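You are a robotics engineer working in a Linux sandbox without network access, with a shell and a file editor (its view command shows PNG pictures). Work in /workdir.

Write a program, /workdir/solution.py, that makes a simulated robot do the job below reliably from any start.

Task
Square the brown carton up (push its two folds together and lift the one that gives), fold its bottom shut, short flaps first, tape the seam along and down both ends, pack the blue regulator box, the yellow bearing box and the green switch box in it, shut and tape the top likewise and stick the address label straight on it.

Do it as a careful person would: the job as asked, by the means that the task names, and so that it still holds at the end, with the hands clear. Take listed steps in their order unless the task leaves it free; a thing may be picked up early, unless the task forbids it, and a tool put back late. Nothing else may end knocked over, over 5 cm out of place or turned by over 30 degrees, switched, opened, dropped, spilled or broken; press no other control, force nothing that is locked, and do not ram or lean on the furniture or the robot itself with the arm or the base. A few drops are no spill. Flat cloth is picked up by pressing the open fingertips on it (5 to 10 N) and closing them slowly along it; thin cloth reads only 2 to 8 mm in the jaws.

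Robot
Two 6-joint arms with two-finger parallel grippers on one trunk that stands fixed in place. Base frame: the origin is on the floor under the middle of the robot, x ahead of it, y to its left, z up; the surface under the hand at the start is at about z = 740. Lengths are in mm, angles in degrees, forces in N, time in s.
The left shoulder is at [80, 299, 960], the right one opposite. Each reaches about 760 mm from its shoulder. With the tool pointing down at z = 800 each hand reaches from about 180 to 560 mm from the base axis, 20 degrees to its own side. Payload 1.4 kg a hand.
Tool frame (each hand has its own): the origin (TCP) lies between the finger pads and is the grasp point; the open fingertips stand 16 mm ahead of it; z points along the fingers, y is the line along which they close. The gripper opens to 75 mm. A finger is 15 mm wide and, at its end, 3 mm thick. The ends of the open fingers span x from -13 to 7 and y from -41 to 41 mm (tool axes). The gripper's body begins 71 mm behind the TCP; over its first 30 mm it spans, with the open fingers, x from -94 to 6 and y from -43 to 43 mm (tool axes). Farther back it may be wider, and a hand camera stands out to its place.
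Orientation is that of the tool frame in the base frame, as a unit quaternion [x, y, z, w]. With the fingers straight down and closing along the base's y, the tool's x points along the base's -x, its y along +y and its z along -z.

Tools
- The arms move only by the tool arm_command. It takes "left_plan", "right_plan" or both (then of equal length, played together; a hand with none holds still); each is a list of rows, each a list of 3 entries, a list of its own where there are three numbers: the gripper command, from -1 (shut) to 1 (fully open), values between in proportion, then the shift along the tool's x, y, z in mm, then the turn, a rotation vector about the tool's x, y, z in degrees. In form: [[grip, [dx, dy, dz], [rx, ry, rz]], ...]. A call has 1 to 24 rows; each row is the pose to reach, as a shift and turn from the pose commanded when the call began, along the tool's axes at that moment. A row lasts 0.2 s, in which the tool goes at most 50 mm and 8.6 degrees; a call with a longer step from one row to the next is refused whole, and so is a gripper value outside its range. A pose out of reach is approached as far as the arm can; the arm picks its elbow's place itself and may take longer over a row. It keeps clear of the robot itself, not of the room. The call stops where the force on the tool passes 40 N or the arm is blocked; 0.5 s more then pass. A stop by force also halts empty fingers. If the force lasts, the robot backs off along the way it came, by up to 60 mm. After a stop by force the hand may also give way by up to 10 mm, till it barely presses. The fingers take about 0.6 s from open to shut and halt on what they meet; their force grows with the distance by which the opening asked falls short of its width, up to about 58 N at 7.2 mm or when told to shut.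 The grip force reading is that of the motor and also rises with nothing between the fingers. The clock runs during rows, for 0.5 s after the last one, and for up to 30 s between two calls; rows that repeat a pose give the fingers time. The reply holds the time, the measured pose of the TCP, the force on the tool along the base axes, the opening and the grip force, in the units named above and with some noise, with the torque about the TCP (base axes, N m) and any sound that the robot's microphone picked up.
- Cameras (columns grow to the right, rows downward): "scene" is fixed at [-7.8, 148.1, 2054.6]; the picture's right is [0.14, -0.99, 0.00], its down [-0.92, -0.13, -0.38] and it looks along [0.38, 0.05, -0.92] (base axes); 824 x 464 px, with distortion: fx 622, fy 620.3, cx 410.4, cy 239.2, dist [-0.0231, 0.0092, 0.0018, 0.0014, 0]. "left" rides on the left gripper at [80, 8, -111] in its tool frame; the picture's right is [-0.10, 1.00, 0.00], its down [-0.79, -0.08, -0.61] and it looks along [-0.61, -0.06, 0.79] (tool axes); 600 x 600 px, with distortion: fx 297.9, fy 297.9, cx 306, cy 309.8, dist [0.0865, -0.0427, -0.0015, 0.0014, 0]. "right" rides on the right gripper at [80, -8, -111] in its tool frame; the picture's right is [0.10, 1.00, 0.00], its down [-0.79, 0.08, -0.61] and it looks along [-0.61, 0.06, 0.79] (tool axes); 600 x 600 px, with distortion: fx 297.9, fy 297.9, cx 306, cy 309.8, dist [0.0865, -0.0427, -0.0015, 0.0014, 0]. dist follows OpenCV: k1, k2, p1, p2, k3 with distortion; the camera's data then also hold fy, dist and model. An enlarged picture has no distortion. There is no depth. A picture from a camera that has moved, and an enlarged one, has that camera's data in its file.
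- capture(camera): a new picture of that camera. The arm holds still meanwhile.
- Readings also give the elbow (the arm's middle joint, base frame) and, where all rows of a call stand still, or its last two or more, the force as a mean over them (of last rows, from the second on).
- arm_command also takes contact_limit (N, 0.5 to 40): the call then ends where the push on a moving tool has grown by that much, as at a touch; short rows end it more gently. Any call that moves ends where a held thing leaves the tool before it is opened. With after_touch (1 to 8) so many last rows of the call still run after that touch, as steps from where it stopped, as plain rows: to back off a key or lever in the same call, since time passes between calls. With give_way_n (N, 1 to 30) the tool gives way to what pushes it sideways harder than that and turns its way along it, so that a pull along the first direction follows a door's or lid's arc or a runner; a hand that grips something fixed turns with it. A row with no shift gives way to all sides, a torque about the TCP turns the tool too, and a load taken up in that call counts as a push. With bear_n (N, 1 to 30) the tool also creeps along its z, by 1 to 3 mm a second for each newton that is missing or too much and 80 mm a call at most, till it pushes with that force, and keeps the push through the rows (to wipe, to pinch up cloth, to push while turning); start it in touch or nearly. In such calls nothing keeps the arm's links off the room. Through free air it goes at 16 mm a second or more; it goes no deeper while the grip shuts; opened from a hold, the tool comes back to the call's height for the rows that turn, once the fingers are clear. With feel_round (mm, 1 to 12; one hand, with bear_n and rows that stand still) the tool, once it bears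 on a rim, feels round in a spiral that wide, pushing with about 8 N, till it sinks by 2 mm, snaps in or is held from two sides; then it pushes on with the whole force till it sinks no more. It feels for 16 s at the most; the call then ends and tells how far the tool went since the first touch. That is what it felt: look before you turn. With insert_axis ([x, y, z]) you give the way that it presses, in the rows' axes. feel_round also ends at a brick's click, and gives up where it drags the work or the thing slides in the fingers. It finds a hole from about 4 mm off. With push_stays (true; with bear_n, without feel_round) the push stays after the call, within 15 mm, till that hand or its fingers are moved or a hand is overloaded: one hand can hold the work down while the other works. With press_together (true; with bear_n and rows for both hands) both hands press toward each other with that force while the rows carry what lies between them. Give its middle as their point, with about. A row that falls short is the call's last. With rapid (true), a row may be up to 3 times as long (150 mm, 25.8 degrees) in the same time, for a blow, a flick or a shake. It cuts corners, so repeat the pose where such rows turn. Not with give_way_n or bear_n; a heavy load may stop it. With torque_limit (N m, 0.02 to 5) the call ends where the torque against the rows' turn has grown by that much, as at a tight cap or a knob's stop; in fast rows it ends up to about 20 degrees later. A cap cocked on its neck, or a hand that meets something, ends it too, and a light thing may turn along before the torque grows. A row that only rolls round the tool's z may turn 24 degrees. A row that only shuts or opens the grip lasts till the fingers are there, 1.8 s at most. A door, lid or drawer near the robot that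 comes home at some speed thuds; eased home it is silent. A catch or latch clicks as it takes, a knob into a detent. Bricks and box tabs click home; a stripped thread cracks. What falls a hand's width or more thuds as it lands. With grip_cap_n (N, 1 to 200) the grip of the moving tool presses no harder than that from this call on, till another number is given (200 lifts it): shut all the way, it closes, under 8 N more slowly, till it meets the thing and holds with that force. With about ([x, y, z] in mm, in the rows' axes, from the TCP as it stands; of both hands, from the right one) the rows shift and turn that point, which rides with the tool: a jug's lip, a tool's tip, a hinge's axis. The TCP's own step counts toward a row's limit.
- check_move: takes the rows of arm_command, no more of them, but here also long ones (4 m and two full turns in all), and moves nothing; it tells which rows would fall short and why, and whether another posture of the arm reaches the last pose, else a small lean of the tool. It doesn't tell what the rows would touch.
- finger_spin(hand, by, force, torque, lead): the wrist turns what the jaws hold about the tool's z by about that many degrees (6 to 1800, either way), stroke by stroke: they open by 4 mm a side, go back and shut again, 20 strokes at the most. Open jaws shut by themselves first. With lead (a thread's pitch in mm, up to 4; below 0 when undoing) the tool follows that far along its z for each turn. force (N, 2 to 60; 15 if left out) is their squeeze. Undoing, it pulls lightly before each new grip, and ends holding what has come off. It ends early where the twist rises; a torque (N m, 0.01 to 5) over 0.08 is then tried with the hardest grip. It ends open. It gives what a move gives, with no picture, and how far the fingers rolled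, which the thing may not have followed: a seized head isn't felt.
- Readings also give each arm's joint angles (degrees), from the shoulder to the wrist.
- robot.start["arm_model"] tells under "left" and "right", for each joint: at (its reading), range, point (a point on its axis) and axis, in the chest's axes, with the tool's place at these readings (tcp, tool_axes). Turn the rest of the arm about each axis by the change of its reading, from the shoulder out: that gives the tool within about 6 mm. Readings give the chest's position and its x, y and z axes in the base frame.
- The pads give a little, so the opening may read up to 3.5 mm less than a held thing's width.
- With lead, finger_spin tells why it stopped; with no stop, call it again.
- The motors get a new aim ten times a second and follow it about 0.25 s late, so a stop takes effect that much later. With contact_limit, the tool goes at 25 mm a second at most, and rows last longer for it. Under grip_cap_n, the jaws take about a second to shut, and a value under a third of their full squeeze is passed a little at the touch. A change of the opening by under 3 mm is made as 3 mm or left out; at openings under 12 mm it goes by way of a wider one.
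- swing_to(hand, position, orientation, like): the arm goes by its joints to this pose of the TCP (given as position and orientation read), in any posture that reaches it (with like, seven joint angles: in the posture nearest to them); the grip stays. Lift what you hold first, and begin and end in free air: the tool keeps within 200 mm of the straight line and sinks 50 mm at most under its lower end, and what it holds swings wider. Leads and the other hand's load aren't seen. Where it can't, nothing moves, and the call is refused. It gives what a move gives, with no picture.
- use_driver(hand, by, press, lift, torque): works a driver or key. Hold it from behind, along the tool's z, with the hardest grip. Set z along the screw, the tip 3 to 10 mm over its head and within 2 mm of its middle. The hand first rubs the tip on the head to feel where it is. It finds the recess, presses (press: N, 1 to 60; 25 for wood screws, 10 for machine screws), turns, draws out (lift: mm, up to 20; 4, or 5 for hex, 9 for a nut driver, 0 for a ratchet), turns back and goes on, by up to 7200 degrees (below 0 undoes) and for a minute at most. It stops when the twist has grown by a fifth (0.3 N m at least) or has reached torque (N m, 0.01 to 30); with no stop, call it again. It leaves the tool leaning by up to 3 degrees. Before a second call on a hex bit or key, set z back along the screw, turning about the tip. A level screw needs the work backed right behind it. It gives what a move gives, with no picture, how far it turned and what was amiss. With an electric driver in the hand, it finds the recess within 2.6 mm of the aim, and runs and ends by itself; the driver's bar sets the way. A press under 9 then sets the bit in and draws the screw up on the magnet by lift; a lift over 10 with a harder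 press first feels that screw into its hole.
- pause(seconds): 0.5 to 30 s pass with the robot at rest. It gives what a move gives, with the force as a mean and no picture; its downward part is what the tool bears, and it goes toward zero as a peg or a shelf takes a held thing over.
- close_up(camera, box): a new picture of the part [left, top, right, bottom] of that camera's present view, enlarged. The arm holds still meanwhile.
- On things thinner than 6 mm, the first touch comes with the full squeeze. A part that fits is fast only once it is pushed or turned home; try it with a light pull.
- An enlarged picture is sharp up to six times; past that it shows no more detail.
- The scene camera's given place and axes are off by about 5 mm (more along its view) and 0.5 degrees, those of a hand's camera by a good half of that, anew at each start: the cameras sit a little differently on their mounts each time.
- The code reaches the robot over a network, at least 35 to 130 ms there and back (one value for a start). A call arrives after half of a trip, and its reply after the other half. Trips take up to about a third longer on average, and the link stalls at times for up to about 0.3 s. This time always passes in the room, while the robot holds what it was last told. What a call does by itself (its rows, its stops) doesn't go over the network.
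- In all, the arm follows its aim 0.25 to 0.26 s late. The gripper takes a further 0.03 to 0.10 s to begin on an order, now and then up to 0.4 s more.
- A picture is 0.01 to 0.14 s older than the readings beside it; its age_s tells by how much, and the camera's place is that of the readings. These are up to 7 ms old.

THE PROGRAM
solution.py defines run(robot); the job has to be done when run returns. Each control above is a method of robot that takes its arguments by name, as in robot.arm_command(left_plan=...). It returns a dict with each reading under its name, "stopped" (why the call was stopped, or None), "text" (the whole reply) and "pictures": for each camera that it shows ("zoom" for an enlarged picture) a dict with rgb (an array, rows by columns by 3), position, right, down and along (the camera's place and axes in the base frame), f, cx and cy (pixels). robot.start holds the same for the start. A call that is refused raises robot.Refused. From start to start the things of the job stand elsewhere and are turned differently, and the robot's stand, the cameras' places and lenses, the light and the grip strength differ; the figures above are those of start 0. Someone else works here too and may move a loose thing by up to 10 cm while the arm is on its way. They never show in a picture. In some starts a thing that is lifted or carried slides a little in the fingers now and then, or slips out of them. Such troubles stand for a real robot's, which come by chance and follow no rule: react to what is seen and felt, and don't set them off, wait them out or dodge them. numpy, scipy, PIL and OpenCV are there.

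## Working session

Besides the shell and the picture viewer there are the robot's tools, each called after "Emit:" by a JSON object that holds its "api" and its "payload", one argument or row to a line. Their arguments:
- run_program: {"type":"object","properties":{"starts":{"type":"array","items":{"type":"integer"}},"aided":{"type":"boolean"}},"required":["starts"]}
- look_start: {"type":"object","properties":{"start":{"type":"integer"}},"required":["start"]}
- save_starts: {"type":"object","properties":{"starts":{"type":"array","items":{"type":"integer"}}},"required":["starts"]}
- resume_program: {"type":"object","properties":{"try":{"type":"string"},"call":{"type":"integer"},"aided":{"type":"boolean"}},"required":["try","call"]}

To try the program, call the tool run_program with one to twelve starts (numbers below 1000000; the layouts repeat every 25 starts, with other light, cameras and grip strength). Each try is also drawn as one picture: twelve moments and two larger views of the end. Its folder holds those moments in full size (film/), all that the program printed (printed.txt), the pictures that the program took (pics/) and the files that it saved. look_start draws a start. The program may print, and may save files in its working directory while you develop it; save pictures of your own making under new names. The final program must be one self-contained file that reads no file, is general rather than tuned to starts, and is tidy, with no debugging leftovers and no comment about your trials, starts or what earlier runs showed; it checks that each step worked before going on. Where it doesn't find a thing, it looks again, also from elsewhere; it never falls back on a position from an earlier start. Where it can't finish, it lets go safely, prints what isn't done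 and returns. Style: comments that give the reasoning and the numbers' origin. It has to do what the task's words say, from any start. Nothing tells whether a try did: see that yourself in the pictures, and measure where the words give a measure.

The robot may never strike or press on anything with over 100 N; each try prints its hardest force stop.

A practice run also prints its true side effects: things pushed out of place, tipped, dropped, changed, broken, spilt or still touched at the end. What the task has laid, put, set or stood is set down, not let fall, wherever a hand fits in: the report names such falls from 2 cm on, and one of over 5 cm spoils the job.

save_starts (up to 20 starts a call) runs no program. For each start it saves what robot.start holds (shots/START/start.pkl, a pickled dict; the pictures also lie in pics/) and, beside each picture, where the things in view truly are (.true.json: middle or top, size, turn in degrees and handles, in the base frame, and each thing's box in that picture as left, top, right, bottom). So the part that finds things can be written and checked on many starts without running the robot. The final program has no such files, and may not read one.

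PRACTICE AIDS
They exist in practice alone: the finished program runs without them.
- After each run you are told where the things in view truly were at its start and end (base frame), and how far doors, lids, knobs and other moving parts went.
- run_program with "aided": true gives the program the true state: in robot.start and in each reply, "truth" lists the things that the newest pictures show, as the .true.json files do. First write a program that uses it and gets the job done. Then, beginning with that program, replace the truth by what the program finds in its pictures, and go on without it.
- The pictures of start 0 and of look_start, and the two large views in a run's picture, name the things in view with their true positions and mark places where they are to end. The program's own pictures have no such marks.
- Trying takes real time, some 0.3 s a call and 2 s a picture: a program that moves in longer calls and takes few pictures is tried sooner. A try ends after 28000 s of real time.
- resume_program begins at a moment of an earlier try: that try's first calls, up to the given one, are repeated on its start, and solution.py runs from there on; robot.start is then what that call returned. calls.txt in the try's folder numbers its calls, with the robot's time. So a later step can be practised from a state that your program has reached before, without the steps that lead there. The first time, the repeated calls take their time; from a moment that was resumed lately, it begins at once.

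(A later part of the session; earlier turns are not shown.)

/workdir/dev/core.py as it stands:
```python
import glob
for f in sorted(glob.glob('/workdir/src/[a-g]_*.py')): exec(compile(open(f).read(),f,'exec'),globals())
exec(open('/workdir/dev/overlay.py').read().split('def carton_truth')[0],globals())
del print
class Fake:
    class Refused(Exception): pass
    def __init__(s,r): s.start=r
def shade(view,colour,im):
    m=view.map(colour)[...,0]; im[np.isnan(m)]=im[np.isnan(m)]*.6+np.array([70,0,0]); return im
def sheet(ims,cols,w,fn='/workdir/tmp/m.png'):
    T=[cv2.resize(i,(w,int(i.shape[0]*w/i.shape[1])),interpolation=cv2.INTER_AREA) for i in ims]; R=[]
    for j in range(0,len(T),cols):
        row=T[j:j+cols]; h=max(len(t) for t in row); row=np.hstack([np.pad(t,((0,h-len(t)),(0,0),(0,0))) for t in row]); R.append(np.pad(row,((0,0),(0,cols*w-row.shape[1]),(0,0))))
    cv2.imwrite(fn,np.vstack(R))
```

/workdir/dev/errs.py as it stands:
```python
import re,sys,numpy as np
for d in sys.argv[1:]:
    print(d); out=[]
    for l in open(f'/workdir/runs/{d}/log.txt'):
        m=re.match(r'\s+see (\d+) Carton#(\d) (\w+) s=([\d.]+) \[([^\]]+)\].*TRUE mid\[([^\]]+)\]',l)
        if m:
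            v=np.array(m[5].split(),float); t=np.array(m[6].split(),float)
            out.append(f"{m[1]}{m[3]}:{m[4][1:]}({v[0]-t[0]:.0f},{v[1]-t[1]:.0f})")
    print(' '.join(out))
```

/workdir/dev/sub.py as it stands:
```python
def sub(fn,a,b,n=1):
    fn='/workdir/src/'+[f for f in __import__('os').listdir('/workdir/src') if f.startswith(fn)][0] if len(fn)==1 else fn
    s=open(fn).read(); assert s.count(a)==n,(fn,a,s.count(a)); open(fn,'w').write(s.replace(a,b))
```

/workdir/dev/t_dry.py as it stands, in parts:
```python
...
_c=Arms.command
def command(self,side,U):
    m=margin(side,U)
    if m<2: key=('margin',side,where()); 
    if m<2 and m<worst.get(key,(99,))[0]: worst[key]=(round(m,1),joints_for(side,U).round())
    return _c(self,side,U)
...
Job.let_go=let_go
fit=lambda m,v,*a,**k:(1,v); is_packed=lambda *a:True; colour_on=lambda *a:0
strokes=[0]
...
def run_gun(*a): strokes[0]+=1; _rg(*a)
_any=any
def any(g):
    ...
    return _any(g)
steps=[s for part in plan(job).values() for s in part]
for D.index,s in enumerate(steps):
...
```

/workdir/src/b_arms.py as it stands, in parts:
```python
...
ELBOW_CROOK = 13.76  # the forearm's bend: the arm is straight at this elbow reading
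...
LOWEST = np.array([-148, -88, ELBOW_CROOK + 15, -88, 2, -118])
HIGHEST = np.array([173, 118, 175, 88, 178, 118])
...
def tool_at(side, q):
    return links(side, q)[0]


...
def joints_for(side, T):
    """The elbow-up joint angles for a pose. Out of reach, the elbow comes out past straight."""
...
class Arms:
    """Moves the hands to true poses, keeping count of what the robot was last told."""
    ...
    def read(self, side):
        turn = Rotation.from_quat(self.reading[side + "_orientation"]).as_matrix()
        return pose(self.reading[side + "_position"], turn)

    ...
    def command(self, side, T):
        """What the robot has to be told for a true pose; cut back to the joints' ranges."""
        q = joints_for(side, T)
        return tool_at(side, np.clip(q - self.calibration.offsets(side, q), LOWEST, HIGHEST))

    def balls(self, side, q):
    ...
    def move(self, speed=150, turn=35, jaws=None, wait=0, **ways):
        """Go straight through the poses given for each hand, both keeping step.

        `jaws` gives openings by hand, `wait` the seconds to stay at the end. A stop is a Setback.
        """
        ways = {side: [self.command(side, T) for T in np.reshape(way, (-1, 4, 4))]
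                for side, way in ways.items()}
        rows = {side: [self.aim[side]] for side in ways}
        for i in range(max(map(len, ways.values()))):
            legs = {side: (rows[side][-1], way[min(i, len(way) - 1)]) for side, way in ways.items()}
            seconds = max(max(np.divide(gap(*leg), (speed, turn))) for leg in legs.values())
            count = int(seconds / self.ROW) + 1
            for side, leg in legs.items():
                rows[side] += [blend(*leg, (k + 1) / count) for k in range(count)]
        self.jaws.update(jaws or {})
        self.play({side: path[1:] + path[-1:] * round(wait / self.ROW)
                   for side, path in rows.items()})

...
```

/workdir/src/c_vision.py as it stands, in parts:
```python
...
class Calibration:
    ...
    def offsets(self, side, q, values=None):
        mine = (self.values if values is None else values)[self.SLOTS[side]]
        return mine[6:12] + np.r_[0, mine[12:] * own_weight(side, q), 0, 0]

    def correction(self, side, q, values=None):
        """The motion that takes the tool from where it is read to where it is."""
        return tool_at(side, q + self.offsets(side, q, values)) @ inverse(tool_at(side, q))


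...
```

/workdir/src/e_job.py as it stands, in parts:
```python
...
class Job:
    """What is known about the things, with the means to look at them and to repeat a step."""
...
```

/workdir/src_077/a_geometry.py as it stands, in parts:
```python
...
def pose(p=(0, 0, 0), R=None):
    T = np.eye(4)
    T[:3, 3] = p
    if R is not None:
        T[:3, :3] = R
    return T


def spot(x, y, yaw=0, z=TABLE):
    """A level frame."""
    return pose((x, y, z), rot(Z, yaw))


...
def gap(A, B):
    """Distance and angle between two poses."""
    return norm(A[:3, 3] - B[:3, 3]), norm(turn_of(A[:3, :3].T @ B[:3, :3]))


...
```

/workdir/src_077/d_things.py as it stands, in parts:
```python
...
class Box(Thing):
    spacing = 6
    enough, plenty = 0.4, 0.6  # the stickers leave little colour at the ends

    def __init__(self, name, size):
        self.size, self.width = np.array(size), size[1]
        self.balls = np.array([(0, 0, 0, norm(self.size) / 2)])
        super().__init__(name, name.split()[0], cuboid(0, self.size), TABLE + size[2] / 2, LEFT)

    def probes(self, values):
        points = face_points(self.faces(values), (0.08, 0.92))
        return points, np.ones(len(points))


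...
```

View /workdir/tmp/m.png

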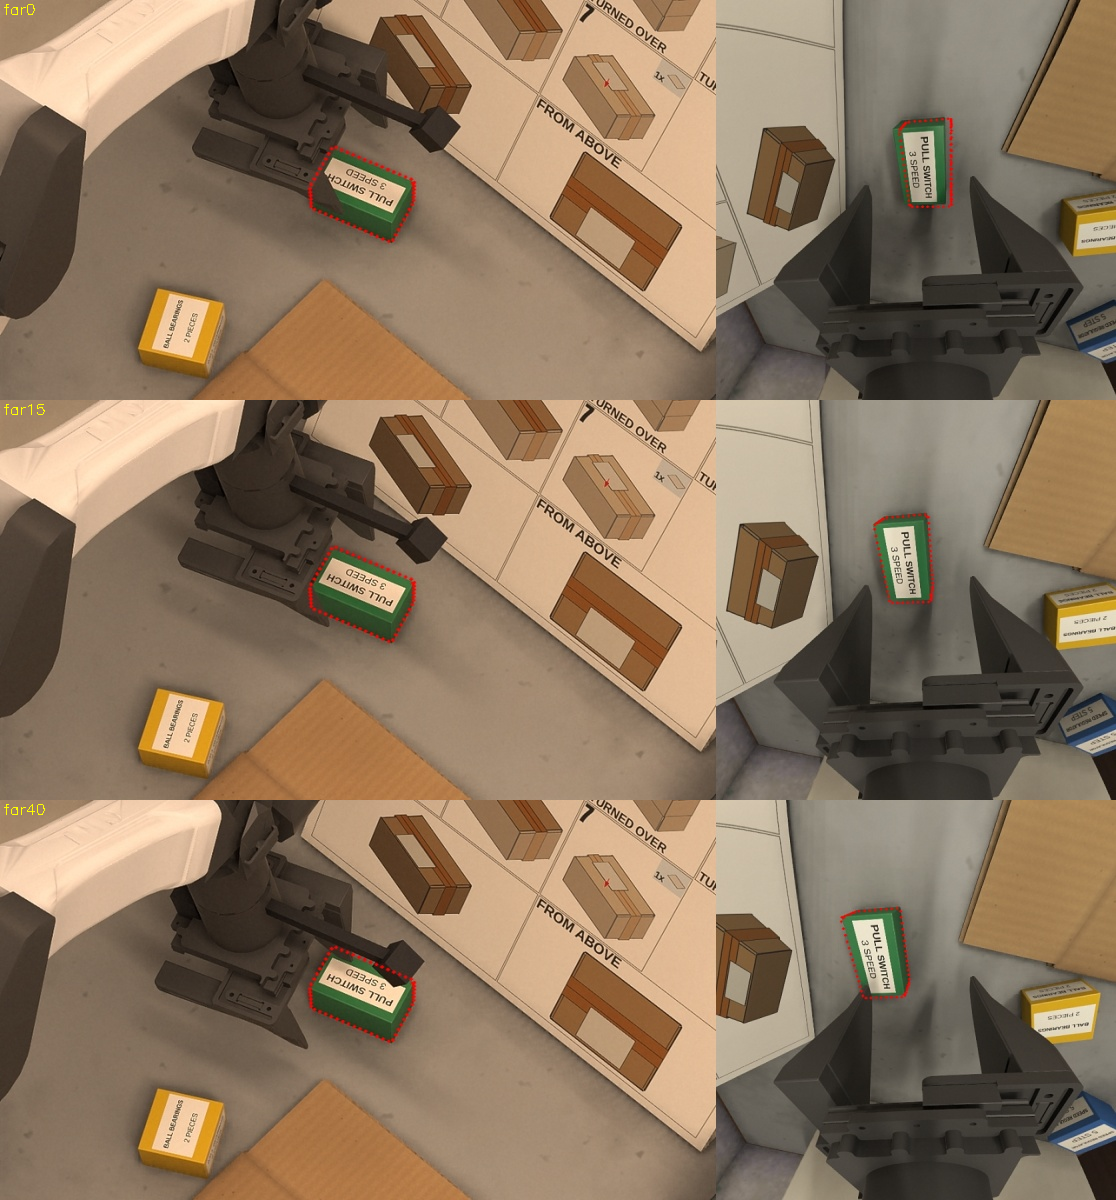

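```bash
cd /workdir
cat > tmp/ed.py <<'EOF'
exec(open('/workdir/dev/sub.py').read())
sub('b','''            count = int(seconds / self.ROW) + 1
''','''            # Near full reach a short way is a wide turn of the joints, which trail unevenly.
            swing = max(np.abs(joints_for(side, A) - joints_for(side, B)).max() for side, (A, B) in legs.items())
            count = int(max(seconds, swing / 45) / self.ROW) + 1
''')
sub('d','enough, plenty = 0.4, 0.6  # the stickers','enough, plenty = 0.5, 0.65  # the stickers')
t='/workdir/dev/t_dry.py'
sub(t,"fit=lambda m,v,*a,**k:(1,v);","""EDGE=[271,217,316,245,230,235,226,320,310,232,265,330,259,214,260,270,322,361,245,270,220,270,337,265,315][start]
table_edge=lambda v: spot(EDGE,0) if start!=18 else spot(0,0,-33)@pose((205,0,0))
class V:
    def hide_behind(*a): pass
Job.picture=lambda *a:V(); Arms.heard=lambda *a:True
fit=lambda m,v,*a,**k:(0 if isinstance(m,Label) else 1,v);""")
s=open(t).read(); a=s.index('_any=any'); b=s.index('steps=[s')
s=s[:a]+'''_w=Arms.where
exec(open('/workdir/src/f_steps.py').read().split('def open_up')[1].split('def astride')[0].join(['def open_up','']).replace('< span - 12','< span + 999'))
'''+s[b:]
open(t,'w').write(s)
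EOF
python3 tmp/ed.py; export OMP_NUM_THREADS=1 OPENBLAS_NUM_THREADS=1; (python3 dev/t_dry.py 17 > tmp/b1.txt 2>&1 &  python3 dev/t_dry.py 1 > tmp/b2.txt 2>&1; wait); cat tmp/b1.txt; echo; cat tmp/b2.txt
```

```text
room left 7:square_up:236 1
margin left 8:stand_up:288 (np.float64(1.0), array([ 57.,  34.,  48.,  87., 120., -21.]))
margin left 8:stand_up:294 (np.float64(-16.7), array([ 36.,  63.,  12.,  83., 113., -43.]))
margin left 8:stand_up:296 (np.float64(-19.3), array([ 35.,  63.,   9.,  83., 112., -45.]))
room left 10:look:96 -24
room left 13:look:96 -12
margin left 13:place:344 (np.float64(-18.0), array([ 12.,  65.,  11.,  81.,  38., -45.]))
margin left 13:look:96 (np.float64(-0.0), array([ -39.,  -10.,   74.,   88.,   40., -118.]))
room right 16:look:96 0
room left 16:pack:645 -9
margin left 18:draw_nearer:604 (np.float64(-8.4), array([-10.,  85.,  20.,  25.,  90.,   0.]))
room left 18:pack:645 -1
room left 20:look:96 -22
arms 26:stick_label:709 -28
robot time 1126.8

room left 7:square_up:236 1
margin left 8:stand_up:288 (np.float64(1.2), array([ 61.,  29.,  56.,  87., 121., -16.]))
room left 10:look:96 -25
room left 13:look:96 0
room right 16:look:96 3
room left 17:pack:645 3
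room left 18:pack:645 2
room left 20:look:96 -26
arms 26:stick_label:709 -21
robot time 1087.4
```

```bash
cd /workdir; cat > tmp/ed.py <<'EOF'
exec(open('/workdir/dev/sub.py').read())
sub('b','''        return tool_at(side, np.clip(q - self.calibration.offsets(side, q), LOWEST, HIGHEST))
''','''        q[2] = max(q[2], ELBOW_CROOK)
        q -= self.calibration.offsets(side, q)
        # Shoulder and wrist make up for the elbow, so that the tool merely falls short.
        q += max(LOWEST[2] - q[2], 0) * np.array([0, -0.5, 1, -0.5, 0, 0])
        return tool_at(side, np.clip(q, LOWEST, HIGHEST))
''')
EOF
python3 tmp/ed.py; sed -n '288p;294p;296p;344p;604p;645p;709p' src/f_steps.py; python3 - <<'EOF'
import re
s=open('/workdir/dev/t_dry.py').read()
s=s.replace("worst[key]=(round(m,1),joints_for(side,U).round())","worst[key]=(round(float(m),1),joints_for(side,U).round(),'off',np.round(gap(self.calibration.correction(side,joints_for(side,_c(self,side,U)))@_c(self,side,U),U)))")
open('/workdir/dev/t_dry.py','w').write(s)
EOF
export OMP_NUM_THREADS=1 OPENBLAS_NUM_THREADS=1; (for s in 17 24 11 21 6 12; do echo == $s; python3 dev/t_dry.py $s; done > tmp/b1.txt 2>&1 &  for s in 22 16 19 13 7 20; do echo == $s; python3 dev/t_dry.py $s; done > tmp/b2.txt 2>&1; wait); cat tmp/b1.txt tmp/b2.txt | grep -v "10:look\|20:look\|robot time\|7:square_up:236\|8:stand_up:288\|stick_label:709"
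```

```text
    arms.move(left=[pinch(tube(*stage), bend) for stage, bend in (
    arms.move(left=[rim(tube(1, 0, tilt), R, 25, -15) for tilt in (70, 80, 90)], speed=50)
    arms.move(left=last, jaws={"left": 75}, wait=0.4)
    arms.move(**both(lambda side: hand(side, end, 30, height=75)))
    arms.move(left=[raised(T, 10), T, pressing("left", T, -2 * Z, point)], speed=50)
    arms.travel(left=above[0])
    arms.move(left=[thumb(35, 10), thumb(35, 0), thumb(35, 0, 8)], speed=50)
== 17
margin left 8:stand_up:294 (-16.7, array([ 36.,  63.,  12.,  83., 113., -43.]), 'off', array([12.,  0.]))
margin left 8:stand_up:296 (-19.3, array([ 35.,  63.,   9.,  83., 112., -45.]), 'off', array([22.,  0.]))
room left 13:look:96 3
margin left 13:place:344 (-18.0, array([ 12.,  65.,  11.,  81.,  38., -45.]), 'off', array([17.,  0.]))
room right 16:look:96 0
room left 16:pack:645 -9
margin left 18:draw_nearer:604 (-8.4, array([-10.,  85.,  20.,  25.,  90.,   0.]), 'off', array([4., 0.]))
room left 18:pack:645 -1
== 24
room left 13:look:96 0
room right 16:look:96 3
margin left 18:draw_nearer:604 (1.0, array([15., 80., 30., 20., 90., -0.]), 'off', array([0., 0.]))
room left 18:look:96 -35
room left 18:pack:645 2
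== 11
margin left 8:stand_up:296 (-0.3, array([ 37.,  54.,  28.,  77., 113., -43.]), 'off', array([0., 0.]))
room left 13:look:96 2
room right 16:look:96 3
room left 17:pack:645 3
room left 18:pack:645 2
== 21
room left 13:look:96 0
room right 16:look:96 3
room left 16:pack:645 -9
room left 18:pack:645 2
== 6
room left 13:look:96 0
room right 16:look:96 3
room left 16:pack:645 -9
room left 17:pack:645 3
== 12
room left 13:look:96 0
room right 16:look:96 3
== 22
margin left 8:stand_up:296 (-15.1, array([ 36.,  62.,  14.,  84., 113., -43.]), 'off', array([5., 0.]))
room left 13:look:96 2
room right 16:look:96 1
margin left 16:pack:645 (-0.0, array([ -10.,   18.,   92.,   70.,   90., -118.]), 'off', array([0., 0.]))
room left 16:pack:645 -9
room left 17:pack:645 3
== 16
room left 13:look:96 2
room right 16:look:96 3
room left 17:pack:645 3
margin left 18:draw_nearer:604 (-9.9, array([-8., 85., 19., 26., 90.,  0.]), 'off', array([4., 0.]))
room left 18:pack:645 -1
== 19
room left 13:look:96 0
room right 16:look:96 3
room left 17:pack:645 3
room left 18:pack:645 2
margin right 25:peel_label:678 (-0.0, array([ 39.,  56.,  74.,  -3., 137., 118.]), 'off', array([0., 0.]))
margin right 25:peel_label:680 (-0.2, array([ 37.,  66.,  69.,  -8., 135., 118.]), 'off', array([0., 0.]))
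margin right 25:peel_label:684 (-8.7, array([ 45.,  44.,  86.,   3., 142., 127.]), 'off', array([7., 9.]))
== 13
room left 13:look:96 0
room right 16:look:96 3
room left 16:pack:645 -9
room left 18:pack:645 2
== 7
room left 13:look:96 1
room right 16:look:96 3
room left 16:pack:645 -9
room left 17:pack:645 3
room left 18:pack:645 2
== 20
room left 13:look:96 0
room right 16:look:96 3
room left 16:pack:645 -9
room left 17:pack:645 3
room left 18:pack:645 2
margin right 25:peel_label:684 (-1.9, array([ 46.,  20., 129., -20., 137., 120.]), 'off', array([2., 2.]))
```

```bash
cd /workdir && cat dev/build.sh && wc -l src/* && ls
```

```text
#!/bin/bash
# build.sh            -> final solution.py ; build.sh 'dict(until=5)' [extra.py] -> dev build
cd /workdir; cat src/[a-g]_*.py > solution.py
if [ -n "$1" ]; then cat dev/overlay.py >> solution.py; echo "OPT.update($1)" >> solution.py; [ -n "$2" ] && cat $2 >> solution.py; fi
python3 -m py_compile solution.py && python3 -m pyflakes solution.py 2>/dev/null | grep -v "imported but unused\|redefinition" | head
  119 src/a_geometry.py
  333 src/b_arms.py
  376 src/c_vision.py
  209 src/d_things.py
  145 src/e_job.py
  717 src/f_steps.py
   44 src/g_run.py
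 1943 total
__pycache__
dev
pics
runs
shots
solution.py
src
src_077
start0
tmp
```

```bash
cd /workdir && cat src/a_geometry.py src/b_arms.py
```

```text
"""Square up a flat carton, tape its bottom, pack three boxes, tape its top and label it.

Lengths are in mm, angles in degrees and forces in N. Poses are 4 x 4 matrices in the base
frame unless a name says otherwise.

Three ideas carry the program:
  * The arms' readings are off by up to 2.5 degrees a joint, so they and the cameras are first
    calibrated on the flat carton. All plans are made in that true space.
  * The arms are soft and feel little. A force is made by commanding the pose that the joints'
    stiffness needs for it (see `pressing`), not by feedback.
  * Things are found by fitting the outline of a model to their colour in several pictures.
    Every step looks before it acts and looks again to see that it worked.
"""
import itertools

import cv2
import numpy as np
from scipy.spatial.transform import Rotation

SIDES = ("left", "right")
SIGN = {"left": 1, "right": -1}  # the side of the base's y on which an arm stands
TABLE = 740.0  # height of the table, from the robot's description
X, Y, Z = np.eye(3)


class Setback(Exception):
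    """Something went other than planned; the step may look again and start over."""


# ---------------------------------------------------------------------------- geometry

def sind(a):
    return np.sin(np.radians(a))


def cosd(a):
    return np.cos(np.radians(a))


def norm(v):
    return np.linalg.norm(v, axis=-1)


def unit(v):
    v = np.asarray(v, float)
    return v / (norm(v)[..., None] + 1e-12)


def wrap(angle, period=360):
    return (angle + period / 2) % period - period / 2


def ramp(value, zero, one):
    """A soft threshold: 0 at `zero`, 1 at `one`."""
    return np.clip((value - zero) / (one - zero), 0, 1)


def rot(axis, angle):
    """The matrix of a turn about a unit axis."""
    x, y, z = axis
    k = np.array([[0, -z, y], [z, 0, -x], [-y, x, 0]])
    return np.eye(3) + sind(angle) * k + (1 - cosd(angle)) * k @ k


def rot_by(vector):
    return rot(unit(vector), norm(vector))


def turn_of(R):
    return np.degrees(Rotation.from_matrix(R).as_rotvec())


def pose(p=(0, 0, 0), R=None):
    T = np.eye(4)
    T[:3, 3] = p
    if R is not None:
        T[:3, :3] = R
    return T


def spot(x, y, yaw=0, z=TABLE):
    """A level frame."""
    return pose((x, y, z), rot(Z, yaw))


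def raised(T, height):
    return pose((0, 0, height)) @ T


def inverse(T):
    return pose(-T[:3, :3].T @ T[:3, 3], T[:3, :3].T)


def at(T, points):
    return np.asarray(points, float) @ T[:3, :3].T + T[:3, 3]


def yaw_of(T):
    return np.degrees(np.arctan2(T[1, 0], T[0, 0]))


def axes(z, x):
    """The orientation with this z axis and its x axis as near to `x` as can be."""
    z = unit(z)
    x = unit(x - np.dot(x, z) * z)
    return np.column_stack([x, np.cross(z, x), z])


def blend(A, B, t):
    turn = turn_of(B[:3, :3] @ A[:3, :3].T)
    return pose(A[:3, 3] * (1 - t) + B[:3, 3] * t, rot_by(turn * t) @ A[:3, :3])


def gap(A, B):
    """Distance and angle between two poses."""
    return norm(A[:3, 3] - B[:3, 3]), norm(turn_of(A[:3, :3].T @ B[:3, :3]))


DOWN = axes(-Z, -X)  # fingers straight down, closing along the base's y


# ---------------------------------------------------------------------------- kinematics
# From robot.start["arm_model"]: a base turn, three parallel joints, a wrist yaw and a roll.
# The readings' third entry is no joint and is left out.

UPPER_ARM, FOREARM, WRIST_LINK = 264.0, 252.2, 74.0
ELBOW_CROOK = 13.76  # the forearm's bend: the arm is straight at this elbow reading
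WRIST_TO_TCP = np.array([44.3, 0, 166.0])
# The elbow stays 15 degrees bent; any straighter, the robot may bend it the wrong way.
LOWEST = np.array([-148, -88, ELBOW_CROOK + 15, -88, 2, -118])
HIGHEST = np.array([173, 118, 175, 88, 178, 118])
# N m per radian, from how far the joints trail under the tape gun's weight.
STIFFNESS = np.array([80, 80, 80, 10, 10, 10.0])

FINGERTIP = (-3, 0, 16)  # the middle of the fingers' ends, in the tool frame
FINGER_BACK = (7, 0, 16)  # the end of their straight side; the other side slopes away


def arm_base(side):
    return np.array([60.0, 300 * SIGN[side], 960])


def links(side, q):
    """The tool's pose, and the places of shoulder, elbow and the two wrist joints."""
    s = -SIGN[side]
    heading = rot(Z, s * q[0])
    pitch = q[1] + q[2] + q[3]
    points = [arm_base(side) + 20 * heading[:, 0]]
    for length, a in ((UPPER_ARM, q[1]), (FOREARM, q[1] + q[2] - ELBOW_CROOK), (WRIST_LINK, pitch)):
        points.append(points[-1] + length * (sind(a) * heading[:, 0] + cosd(a) * Z))
    R = heading @ rot(Y, pitch) @ rot(X, s * (q[4] - 90)) @ rot(Z, s * q[5])
    return pose(points[-1] + R @ WRIST_TO_TCP, R), np.array(points)


def tool_at(side, q):
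    return links(side, q)[0]


def own_weight(side, q):
    """The torques on the three parallel joints from 8 N at elbow and wrist and 10 N in the hand."""
    T, points = links(side, q)
    out = np.vstack([points[:3], at(T, (-44, 0, -100))]) @ unit(points[0] - arm_base(side))
    return np.triu(out - out[:3, None]) @ (0, 8, 8, 10) / 1000


def joints_for(side, T):
    """The elbow-up joint angles for a pose. Out of reach, the elbow comes out past straight."""
    s = -SIGN[side]
    wrist = at(T, -WRIST_TO_TCP) - arm_base(side)
    heading = np.degrees(np.arctan2(wrist[1], wrist[0]))
    R = rot(Z, -heading) @ T[:3, :3]
    pitch = wrap(np.degrees(np.arctan2(R[0, 2], R[2, 2])) - 150) + 150
    yaw = -np.degrees(np.arcsin(np.clip(R[1, 2], -1, 1)))
    rest = (rot(Y, pitch) @ rot(X, yaw)).T @ R
    roll = np.degrees(np.arctan2(rest[1, 0], rest[0, 0]))
    out = norm(wrist[:2]) - 20 - WRIST_LINK * sind(pitch)
    up = wrist[2] - WRIST_LINK * cosd(pitch)
    span = np.hypot(out, up)
    bend = np.arccos(np.clip((span ** 2 - UPPER_ARM ** 2 - FOREARM ** 2)
                             / (2 * UPPER_ARM * FOREARM), -1, 1))
    shoulder = np.degrees(np.arctan2(out, up)
                          - np.arctan2(FOREARM * np.sin(bend), UPPER_ARM + FOREARM * np.cos(bend)))
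    elbow = np.degrees(bend) + ELBOW_CROOK
    too_far = max(0, span - UPPER_ARM - FOREARM)
    return np.array([s * heading, shoulder, elbow - too_far / 4, pitch - shoulder - elbow,
                     90 + s * yaw, s * roll])


def margin(side, T):
    """Degrees left to the nearest joint's end at this pose; below 0 it is out of reach."""
    q = joints_for(side, T)
    return min((q - LOWEST).min(), (HIGHEST - q).min())


def with_point(place, R, point=FINGERTIP):
    """The pose of this orientation that brings a point of the tool to a place."""
    return pose(np.asarray(place, float) - R @ point, R)


def bearing(side, T, *loads):
    """The command that leaves the soft arm at T under outer loads, each (place, force)."""
    q = joints_for(side, T)
    here = tool_at(side, q)
    torque = np.zeros(6)
    for i, step in enumerate(np.eye(6) * 0.01):
        moved = tool_at(side, q + step) @ inverse(here)
        work = sum((at(moved, place) - place) @ force for place, force in loads)
        torque[i] = work / 1000 / np.radians(0.01)
    return tool_at(side, q - np.degrees(torque / STIFFNESS)) @ inverse(here) @ T


def pressing(side, T, force, point=FINGERTIP):
    """The command with which a point of the tool, held up at T, pushes with this force."""
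    return bearing(side, T, (at(T, point), -np.asarray(force, float)))


def leaned(side, T, point=FINGERTIP):
    """T tipped outward about a point of the tool, as little as it takes to come within reach."""
    outward = unit((T[:3, 3] - arm_base(side)) * (1, 1, 0))
    for lean in range(0, 61, 3):
        tipped = with_point(at(T, point), rot(np.cross(outward, Z), lean) @ T[:3, :3], point)
        if margin(side, tipped) > 5:
            return tipped
    return T


def hand_balls(opening):
    """Balls (x, y, z, radius) that cover the gripper, in the tool frame."""
    half = opening / 2
    return np.array([ball for s in (1, -1) for ball in (
        (-3, s * (half + 2), 7, 12), (-9, s * (half + 5), -15, 19), (-22, s * (half + 8), -43, 30),
        (-18, s * 28, -80, 30), (-68, s * 25, -78, 30))] + [(-44, 0, -118, 36)])


CAMERA_BALLS = np.array([(80, 0, -125, 22), (50, 0, -135, 13), (20, 0, -140, 15)])


def moved_balls(T, balls):
    return np.c_[at(T, balls[:, :3]), balls[:, 3]]


def arm_balls(side, q):
    """Balls that cover an arm from the shoulder to the wrist."""
    shoulder, elbow, pitch_joint, yaw_joint = links(side, q)[1]
    centres = np.vstack([np.linspace(shoulder, elbow, 5), np.linspace(elbow, pitch_joint, 6)[1:],
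                         yaw_joint])
    return np.c_[centres, [55] * 5 + [45] * 4 + [50, 48]]


def clearance(balls, blocks, others):
    """The least room between balls and the table, blocks (pose, half sizes) and other balls."""
    room = [balls[:, 2] - TABLE, (norm(balls[:, None, :3] - others[:, :3]) - others[:, 3]).min(1)]
    for T, half in blocks:
        beyond = np.abs(at(inverse(T), balls[:, :3])) - half
        room.append(norm(np.maximum(beyond, 0)) + np.minimum(beyond.max(1), 0))
    return (np.min(room, axis=0) - balls[:, 3]).min()


# ---------------------------------------------------------------------------- moving the arms

def other(side):
    return SIDES[side == "left"]


def both(make):
    """A pose or a list of poses for each hand, as the arguments of a move."""
    return {side: make(side) for side in SIDES}


HAND_CAMERA = np.array([80, 0, -111])  # in the tool frame
SIGHT = rot(Y, -16) @ Z  # the middle of its free view: 22 degrees above the fingertips


def looking(eye, target, roll=0):
    """The tool's pose with its camera at `eye`; at roll 0 the fingers are beyond the target."""
    R = axes(np.subtract(target, eye), -Z) @ rot(Z, roll) @ rot(Y, 16)
    return with_point(eye, R, HAND_CAMERA)


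def viewpoint(side, target, swing=0):
    """A pose in reach from which the hand's camera looks down on a place."""
    back = rot(Z, swing) @ unit((arm_base(side) - target) * (1, 1, 0))
    poses = [looking(target + back * distance + 290 * Z, target, roll)
             for distance in range(100, 400, 40) for roll in (0, 30, -30)]
    return next((T for T in poses if margin(side, T) > 8), REST[side])


# Beside the work, out of the scene camera's way and with the whole carton in the hands' view.
REST = both(lambda side: looking((230, 390 * SIGN[side], 1050), (425, 0, 850), 15 * SIGN[side]))


class Arms:
    """Moves the hands to true poses, keeping count of what the robot was last told."""

    ROW = 0.2  # s a row lasts

    def __init__(self, robot, calibration):
        self.robot, self.calibration = robot, calibration
        self.reading = robot.start
        self.aim = both(self.read)  # commands are relative to the last one, so it has to be known
        self.adrift = set(SIDES)  # hands whose aim is known only to within the joints' friction
        self.jaws = both(self.opening)
        self.carried = both(lambda side: np.zeros((0, 4)))  # balls round a held thing
        self.blocks = {}  # what stands in the way, by name
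        self.moves = 0  # tells whether anything may have changed since a look

    def call(self, name, **arguments):
        try:
            reply = getattr(self.robot, name)(**arguments)
        except self.robot.Refused as refusal:
            raise Setback(f"the robot refused: {refusal}")
        if "left_position" in reply:
            self.reading = reply
        return reply

    def read(self, side):
        turn = Rotation.from_quat(self.reading[side + "_orientation"]).as_matrix()
        return pose(self.reading[side + "_position"], turn)

    def read_joints(self, side):
        return np.delete(self.reading[side + "_joint angles"], 2)

    def opening(self, side):
        return self.reading[side + "_opening"]

    def heard(self, sound):
        """Whether the microphone picked this up during the last call."""
        return any(line.startswith("heard") and sound in line for line in self.reading["text"].split("\n"))

    def true_joints(self, side):
        q = self.read_joints(side)
        return q + self.calibration.offsets(side, q)

    def where(self, side):
        """Where the tool truly is."""
        return self.calibration.correction(side, self.read_joints(side)) @ self.read(side)

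    def goal(self, side):
        """Where the tool would truly be if nothing held it back."""
        return self.calibration.correction(side, joints_for(side, self.aim[side])) @ self.aim[side]

    def command(self, side, T):
        """What the robot has to be told for a true pose; cut back to the joints' ranges."""
        q = joints_for(side, T)
        q[2] = max(q[2], ELBOW_CROOK)
        q -= self.calibration.offsets(side, q)
        # Shoulder and wrist make up for the elbow, so that the tool merely falls short.
        q += max(LOWEST[2] - q[2], 0) * np.array([0, -0.5, 1, -0.5, 0, 0])
        return tool_at(side, np.clip(q, LOWEST, HIGHEST))

    def balls(self, side, q):
        on_tool = np.vstack([hand_balls(self.jaws[side]), CAMERA_BALLS, self.carried[side]])
        return np.vstack([moved_balls(tool_at(side, q), on_tool), arm_balls(side, q)])

    def move(self, speed=150, turn=35, jaws=None, wait=0, **ways):
        """Go straight through the poses given for each hand, both keeping step.

        `jaws` gives openings by hand, `wait` the seconds to stay at the end. A stop is a Setback.
        """
        ways = {side: [self.command(side, T) for T in np.reshape(way, (-1, 4, 4))]
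                for side, way in ways.items()}
        rows = {side: [self.aim[side]] for side in ways}
        for i in range(max(map(len, ways.values()))):
            legs = {side: (rows[side][-1], way[min(i, len(way) - 1)]) for side, way in ways.items()}
            seconds = max(max(np.divide(gap(*leg), (speed, turn))) for leg in legs.values())
            # Near full reach a short way is a wide turn of the joints, which trail unevenly.
            swing = max(np.abs(joints_for(side, A) - joints_for(side, B)).max() for side, (A, B) in legs.items())
            count = int(max(seconds, swing / 45) / self.ROW) + 1
            for side, leg in legs.items():
                rows[side] += [blend(*leg, (k + 1) / count) for k in range(count)]
        self.jaws.update(jaws or {})
        self.play({side: path[1:] + path[-1:] * round(wait / self.ROW)
                   for side, path in rows.items()})

    def play(self, rows, **options):
        """Send commands row by row, in calls of the 24 rows that the robot takes at most."""
        for first in range(0, max(map(len, rows.values())), 24):
            plans = {}
            for side, path in rows.items():
                steps = [inverse(self.aim[side]) @ T for T in path[first:first + 24]]
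                grip = float(np.clip(self.jaws[side] / 37.5 - 1, -1, 1))
                plans[side + "_plan"] = [[grip, T[:3, 3].round(2).tolist(),
                                          turn_of(T[:3, :3]).round(3).tolist()] for T in steps]
            reply = self.call("arm_command", **plans, **options)
            self.moves += 1
            fell_short = "out of reach" in reply["text"]
            for side, path in rows.items():
                # After a stop the robot takes the measured pose as its command.
                self.aim[side] = self.read(side) if reply["stopped"] else path[first:first + 24][-1]
            if reply["stopped"] or fell_short:
                self.adrift |= set(rows)
            if reply["stopped"]:
                raise Setback(f"the arm stopped: {reply['stopped']}")

    def fingers(self, side, opening, force=None):
        """Set the jaws and give them the second they take; returns the opening reached."""
        self.jaws[side] = opening
        self.play({side: [self.aim[side]] * 5}, **({"grip_cap_n": force} if force else {}))
        return self.opening(side)

    def settle(self, side, T, **options):
        """Go to T and make up for what friction left of the way (8 mm with a level hand)."""
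        self.move(**{side: T}, **options)
        short = T[:3, 3] - self.where(side)[:3, 3]
        if norm(short) > 25:
            raise Setback(f"something is in the {side} hand's way")
        if norm(short) > 2:
            self.move(**{side: pose(short) @ T}, **options)

    def route(self, side, T, others):
        """Joint angles on a short way to T that keeps 20 mm clear, or comes nearest to that."""
        def detours(end):
            return [], [raised(end, 70)], [pose((-30, 60 * SIGN[side], 130)) @ end]

        start = self.goal(side)
        blocks = list(self.blocks.values())
        least, best = np.inf, None
        for vias in itertools.product(detours(start), ([], [REST[side]]), detours(T)):
            stops = [start, *(leaned(side, V) for V in sum(vias, [])), T]
            stops = np.clip([joints_for(side, stop) for stop in stops], LOWEST, HIGHEST)
            way = [q for a, b in zip(stops, stops[1:])
                   for q in np.linspace(a, b, int(np.abs(b - a).max() / 4) + 2)[1:]]
            cost = 30 * len(way)
            for q in way:
                if cost < least:
                    cost += max(20 - clearance(self.balls(side, q), blocks, others), 0) ** 2
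            if cost < least:
                least, best = cost, way
        return best

    def travel(self, jaws=None, **goals):
        """Take the hands through free air, by their joints and round what is in the way."""
        self.jaws.update(jaws or {})
        ways = {}
        for side, T in goals.items():
            mate = other(side)
            there = joints_for(mate, goals[mate]) if mate in goals else self.true_joints(mate)
            ways[side] = [tool_at(side, q) for q in self.route(side, T, self.balls(mate, there))]
        self.move(speed=230, turn=42, **ways)
        for side in self.adrift & set(goals):
            # swing_to is the one absolute command, so it makes the aim known again.
            aim = self.aim[side]
            self.call("swing_to", hand=side, position=aim[:3, 3].tolist(),
                      orientation=Rotation.from_matrix(aim[:3, :3]).as_quat().tolist(),
                      like=list(self.reading[side + "_joint angles"]))
            self.adrift.remove(side)

    def rest(self, *sides):
        sides = [side for side in sides or SIDES
                 if side in self.adrift or max(gap(self.goal(side), REST[side])) > 15]
        if sides:
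            self.travel(**{side: REST[side] for side in sides})
```

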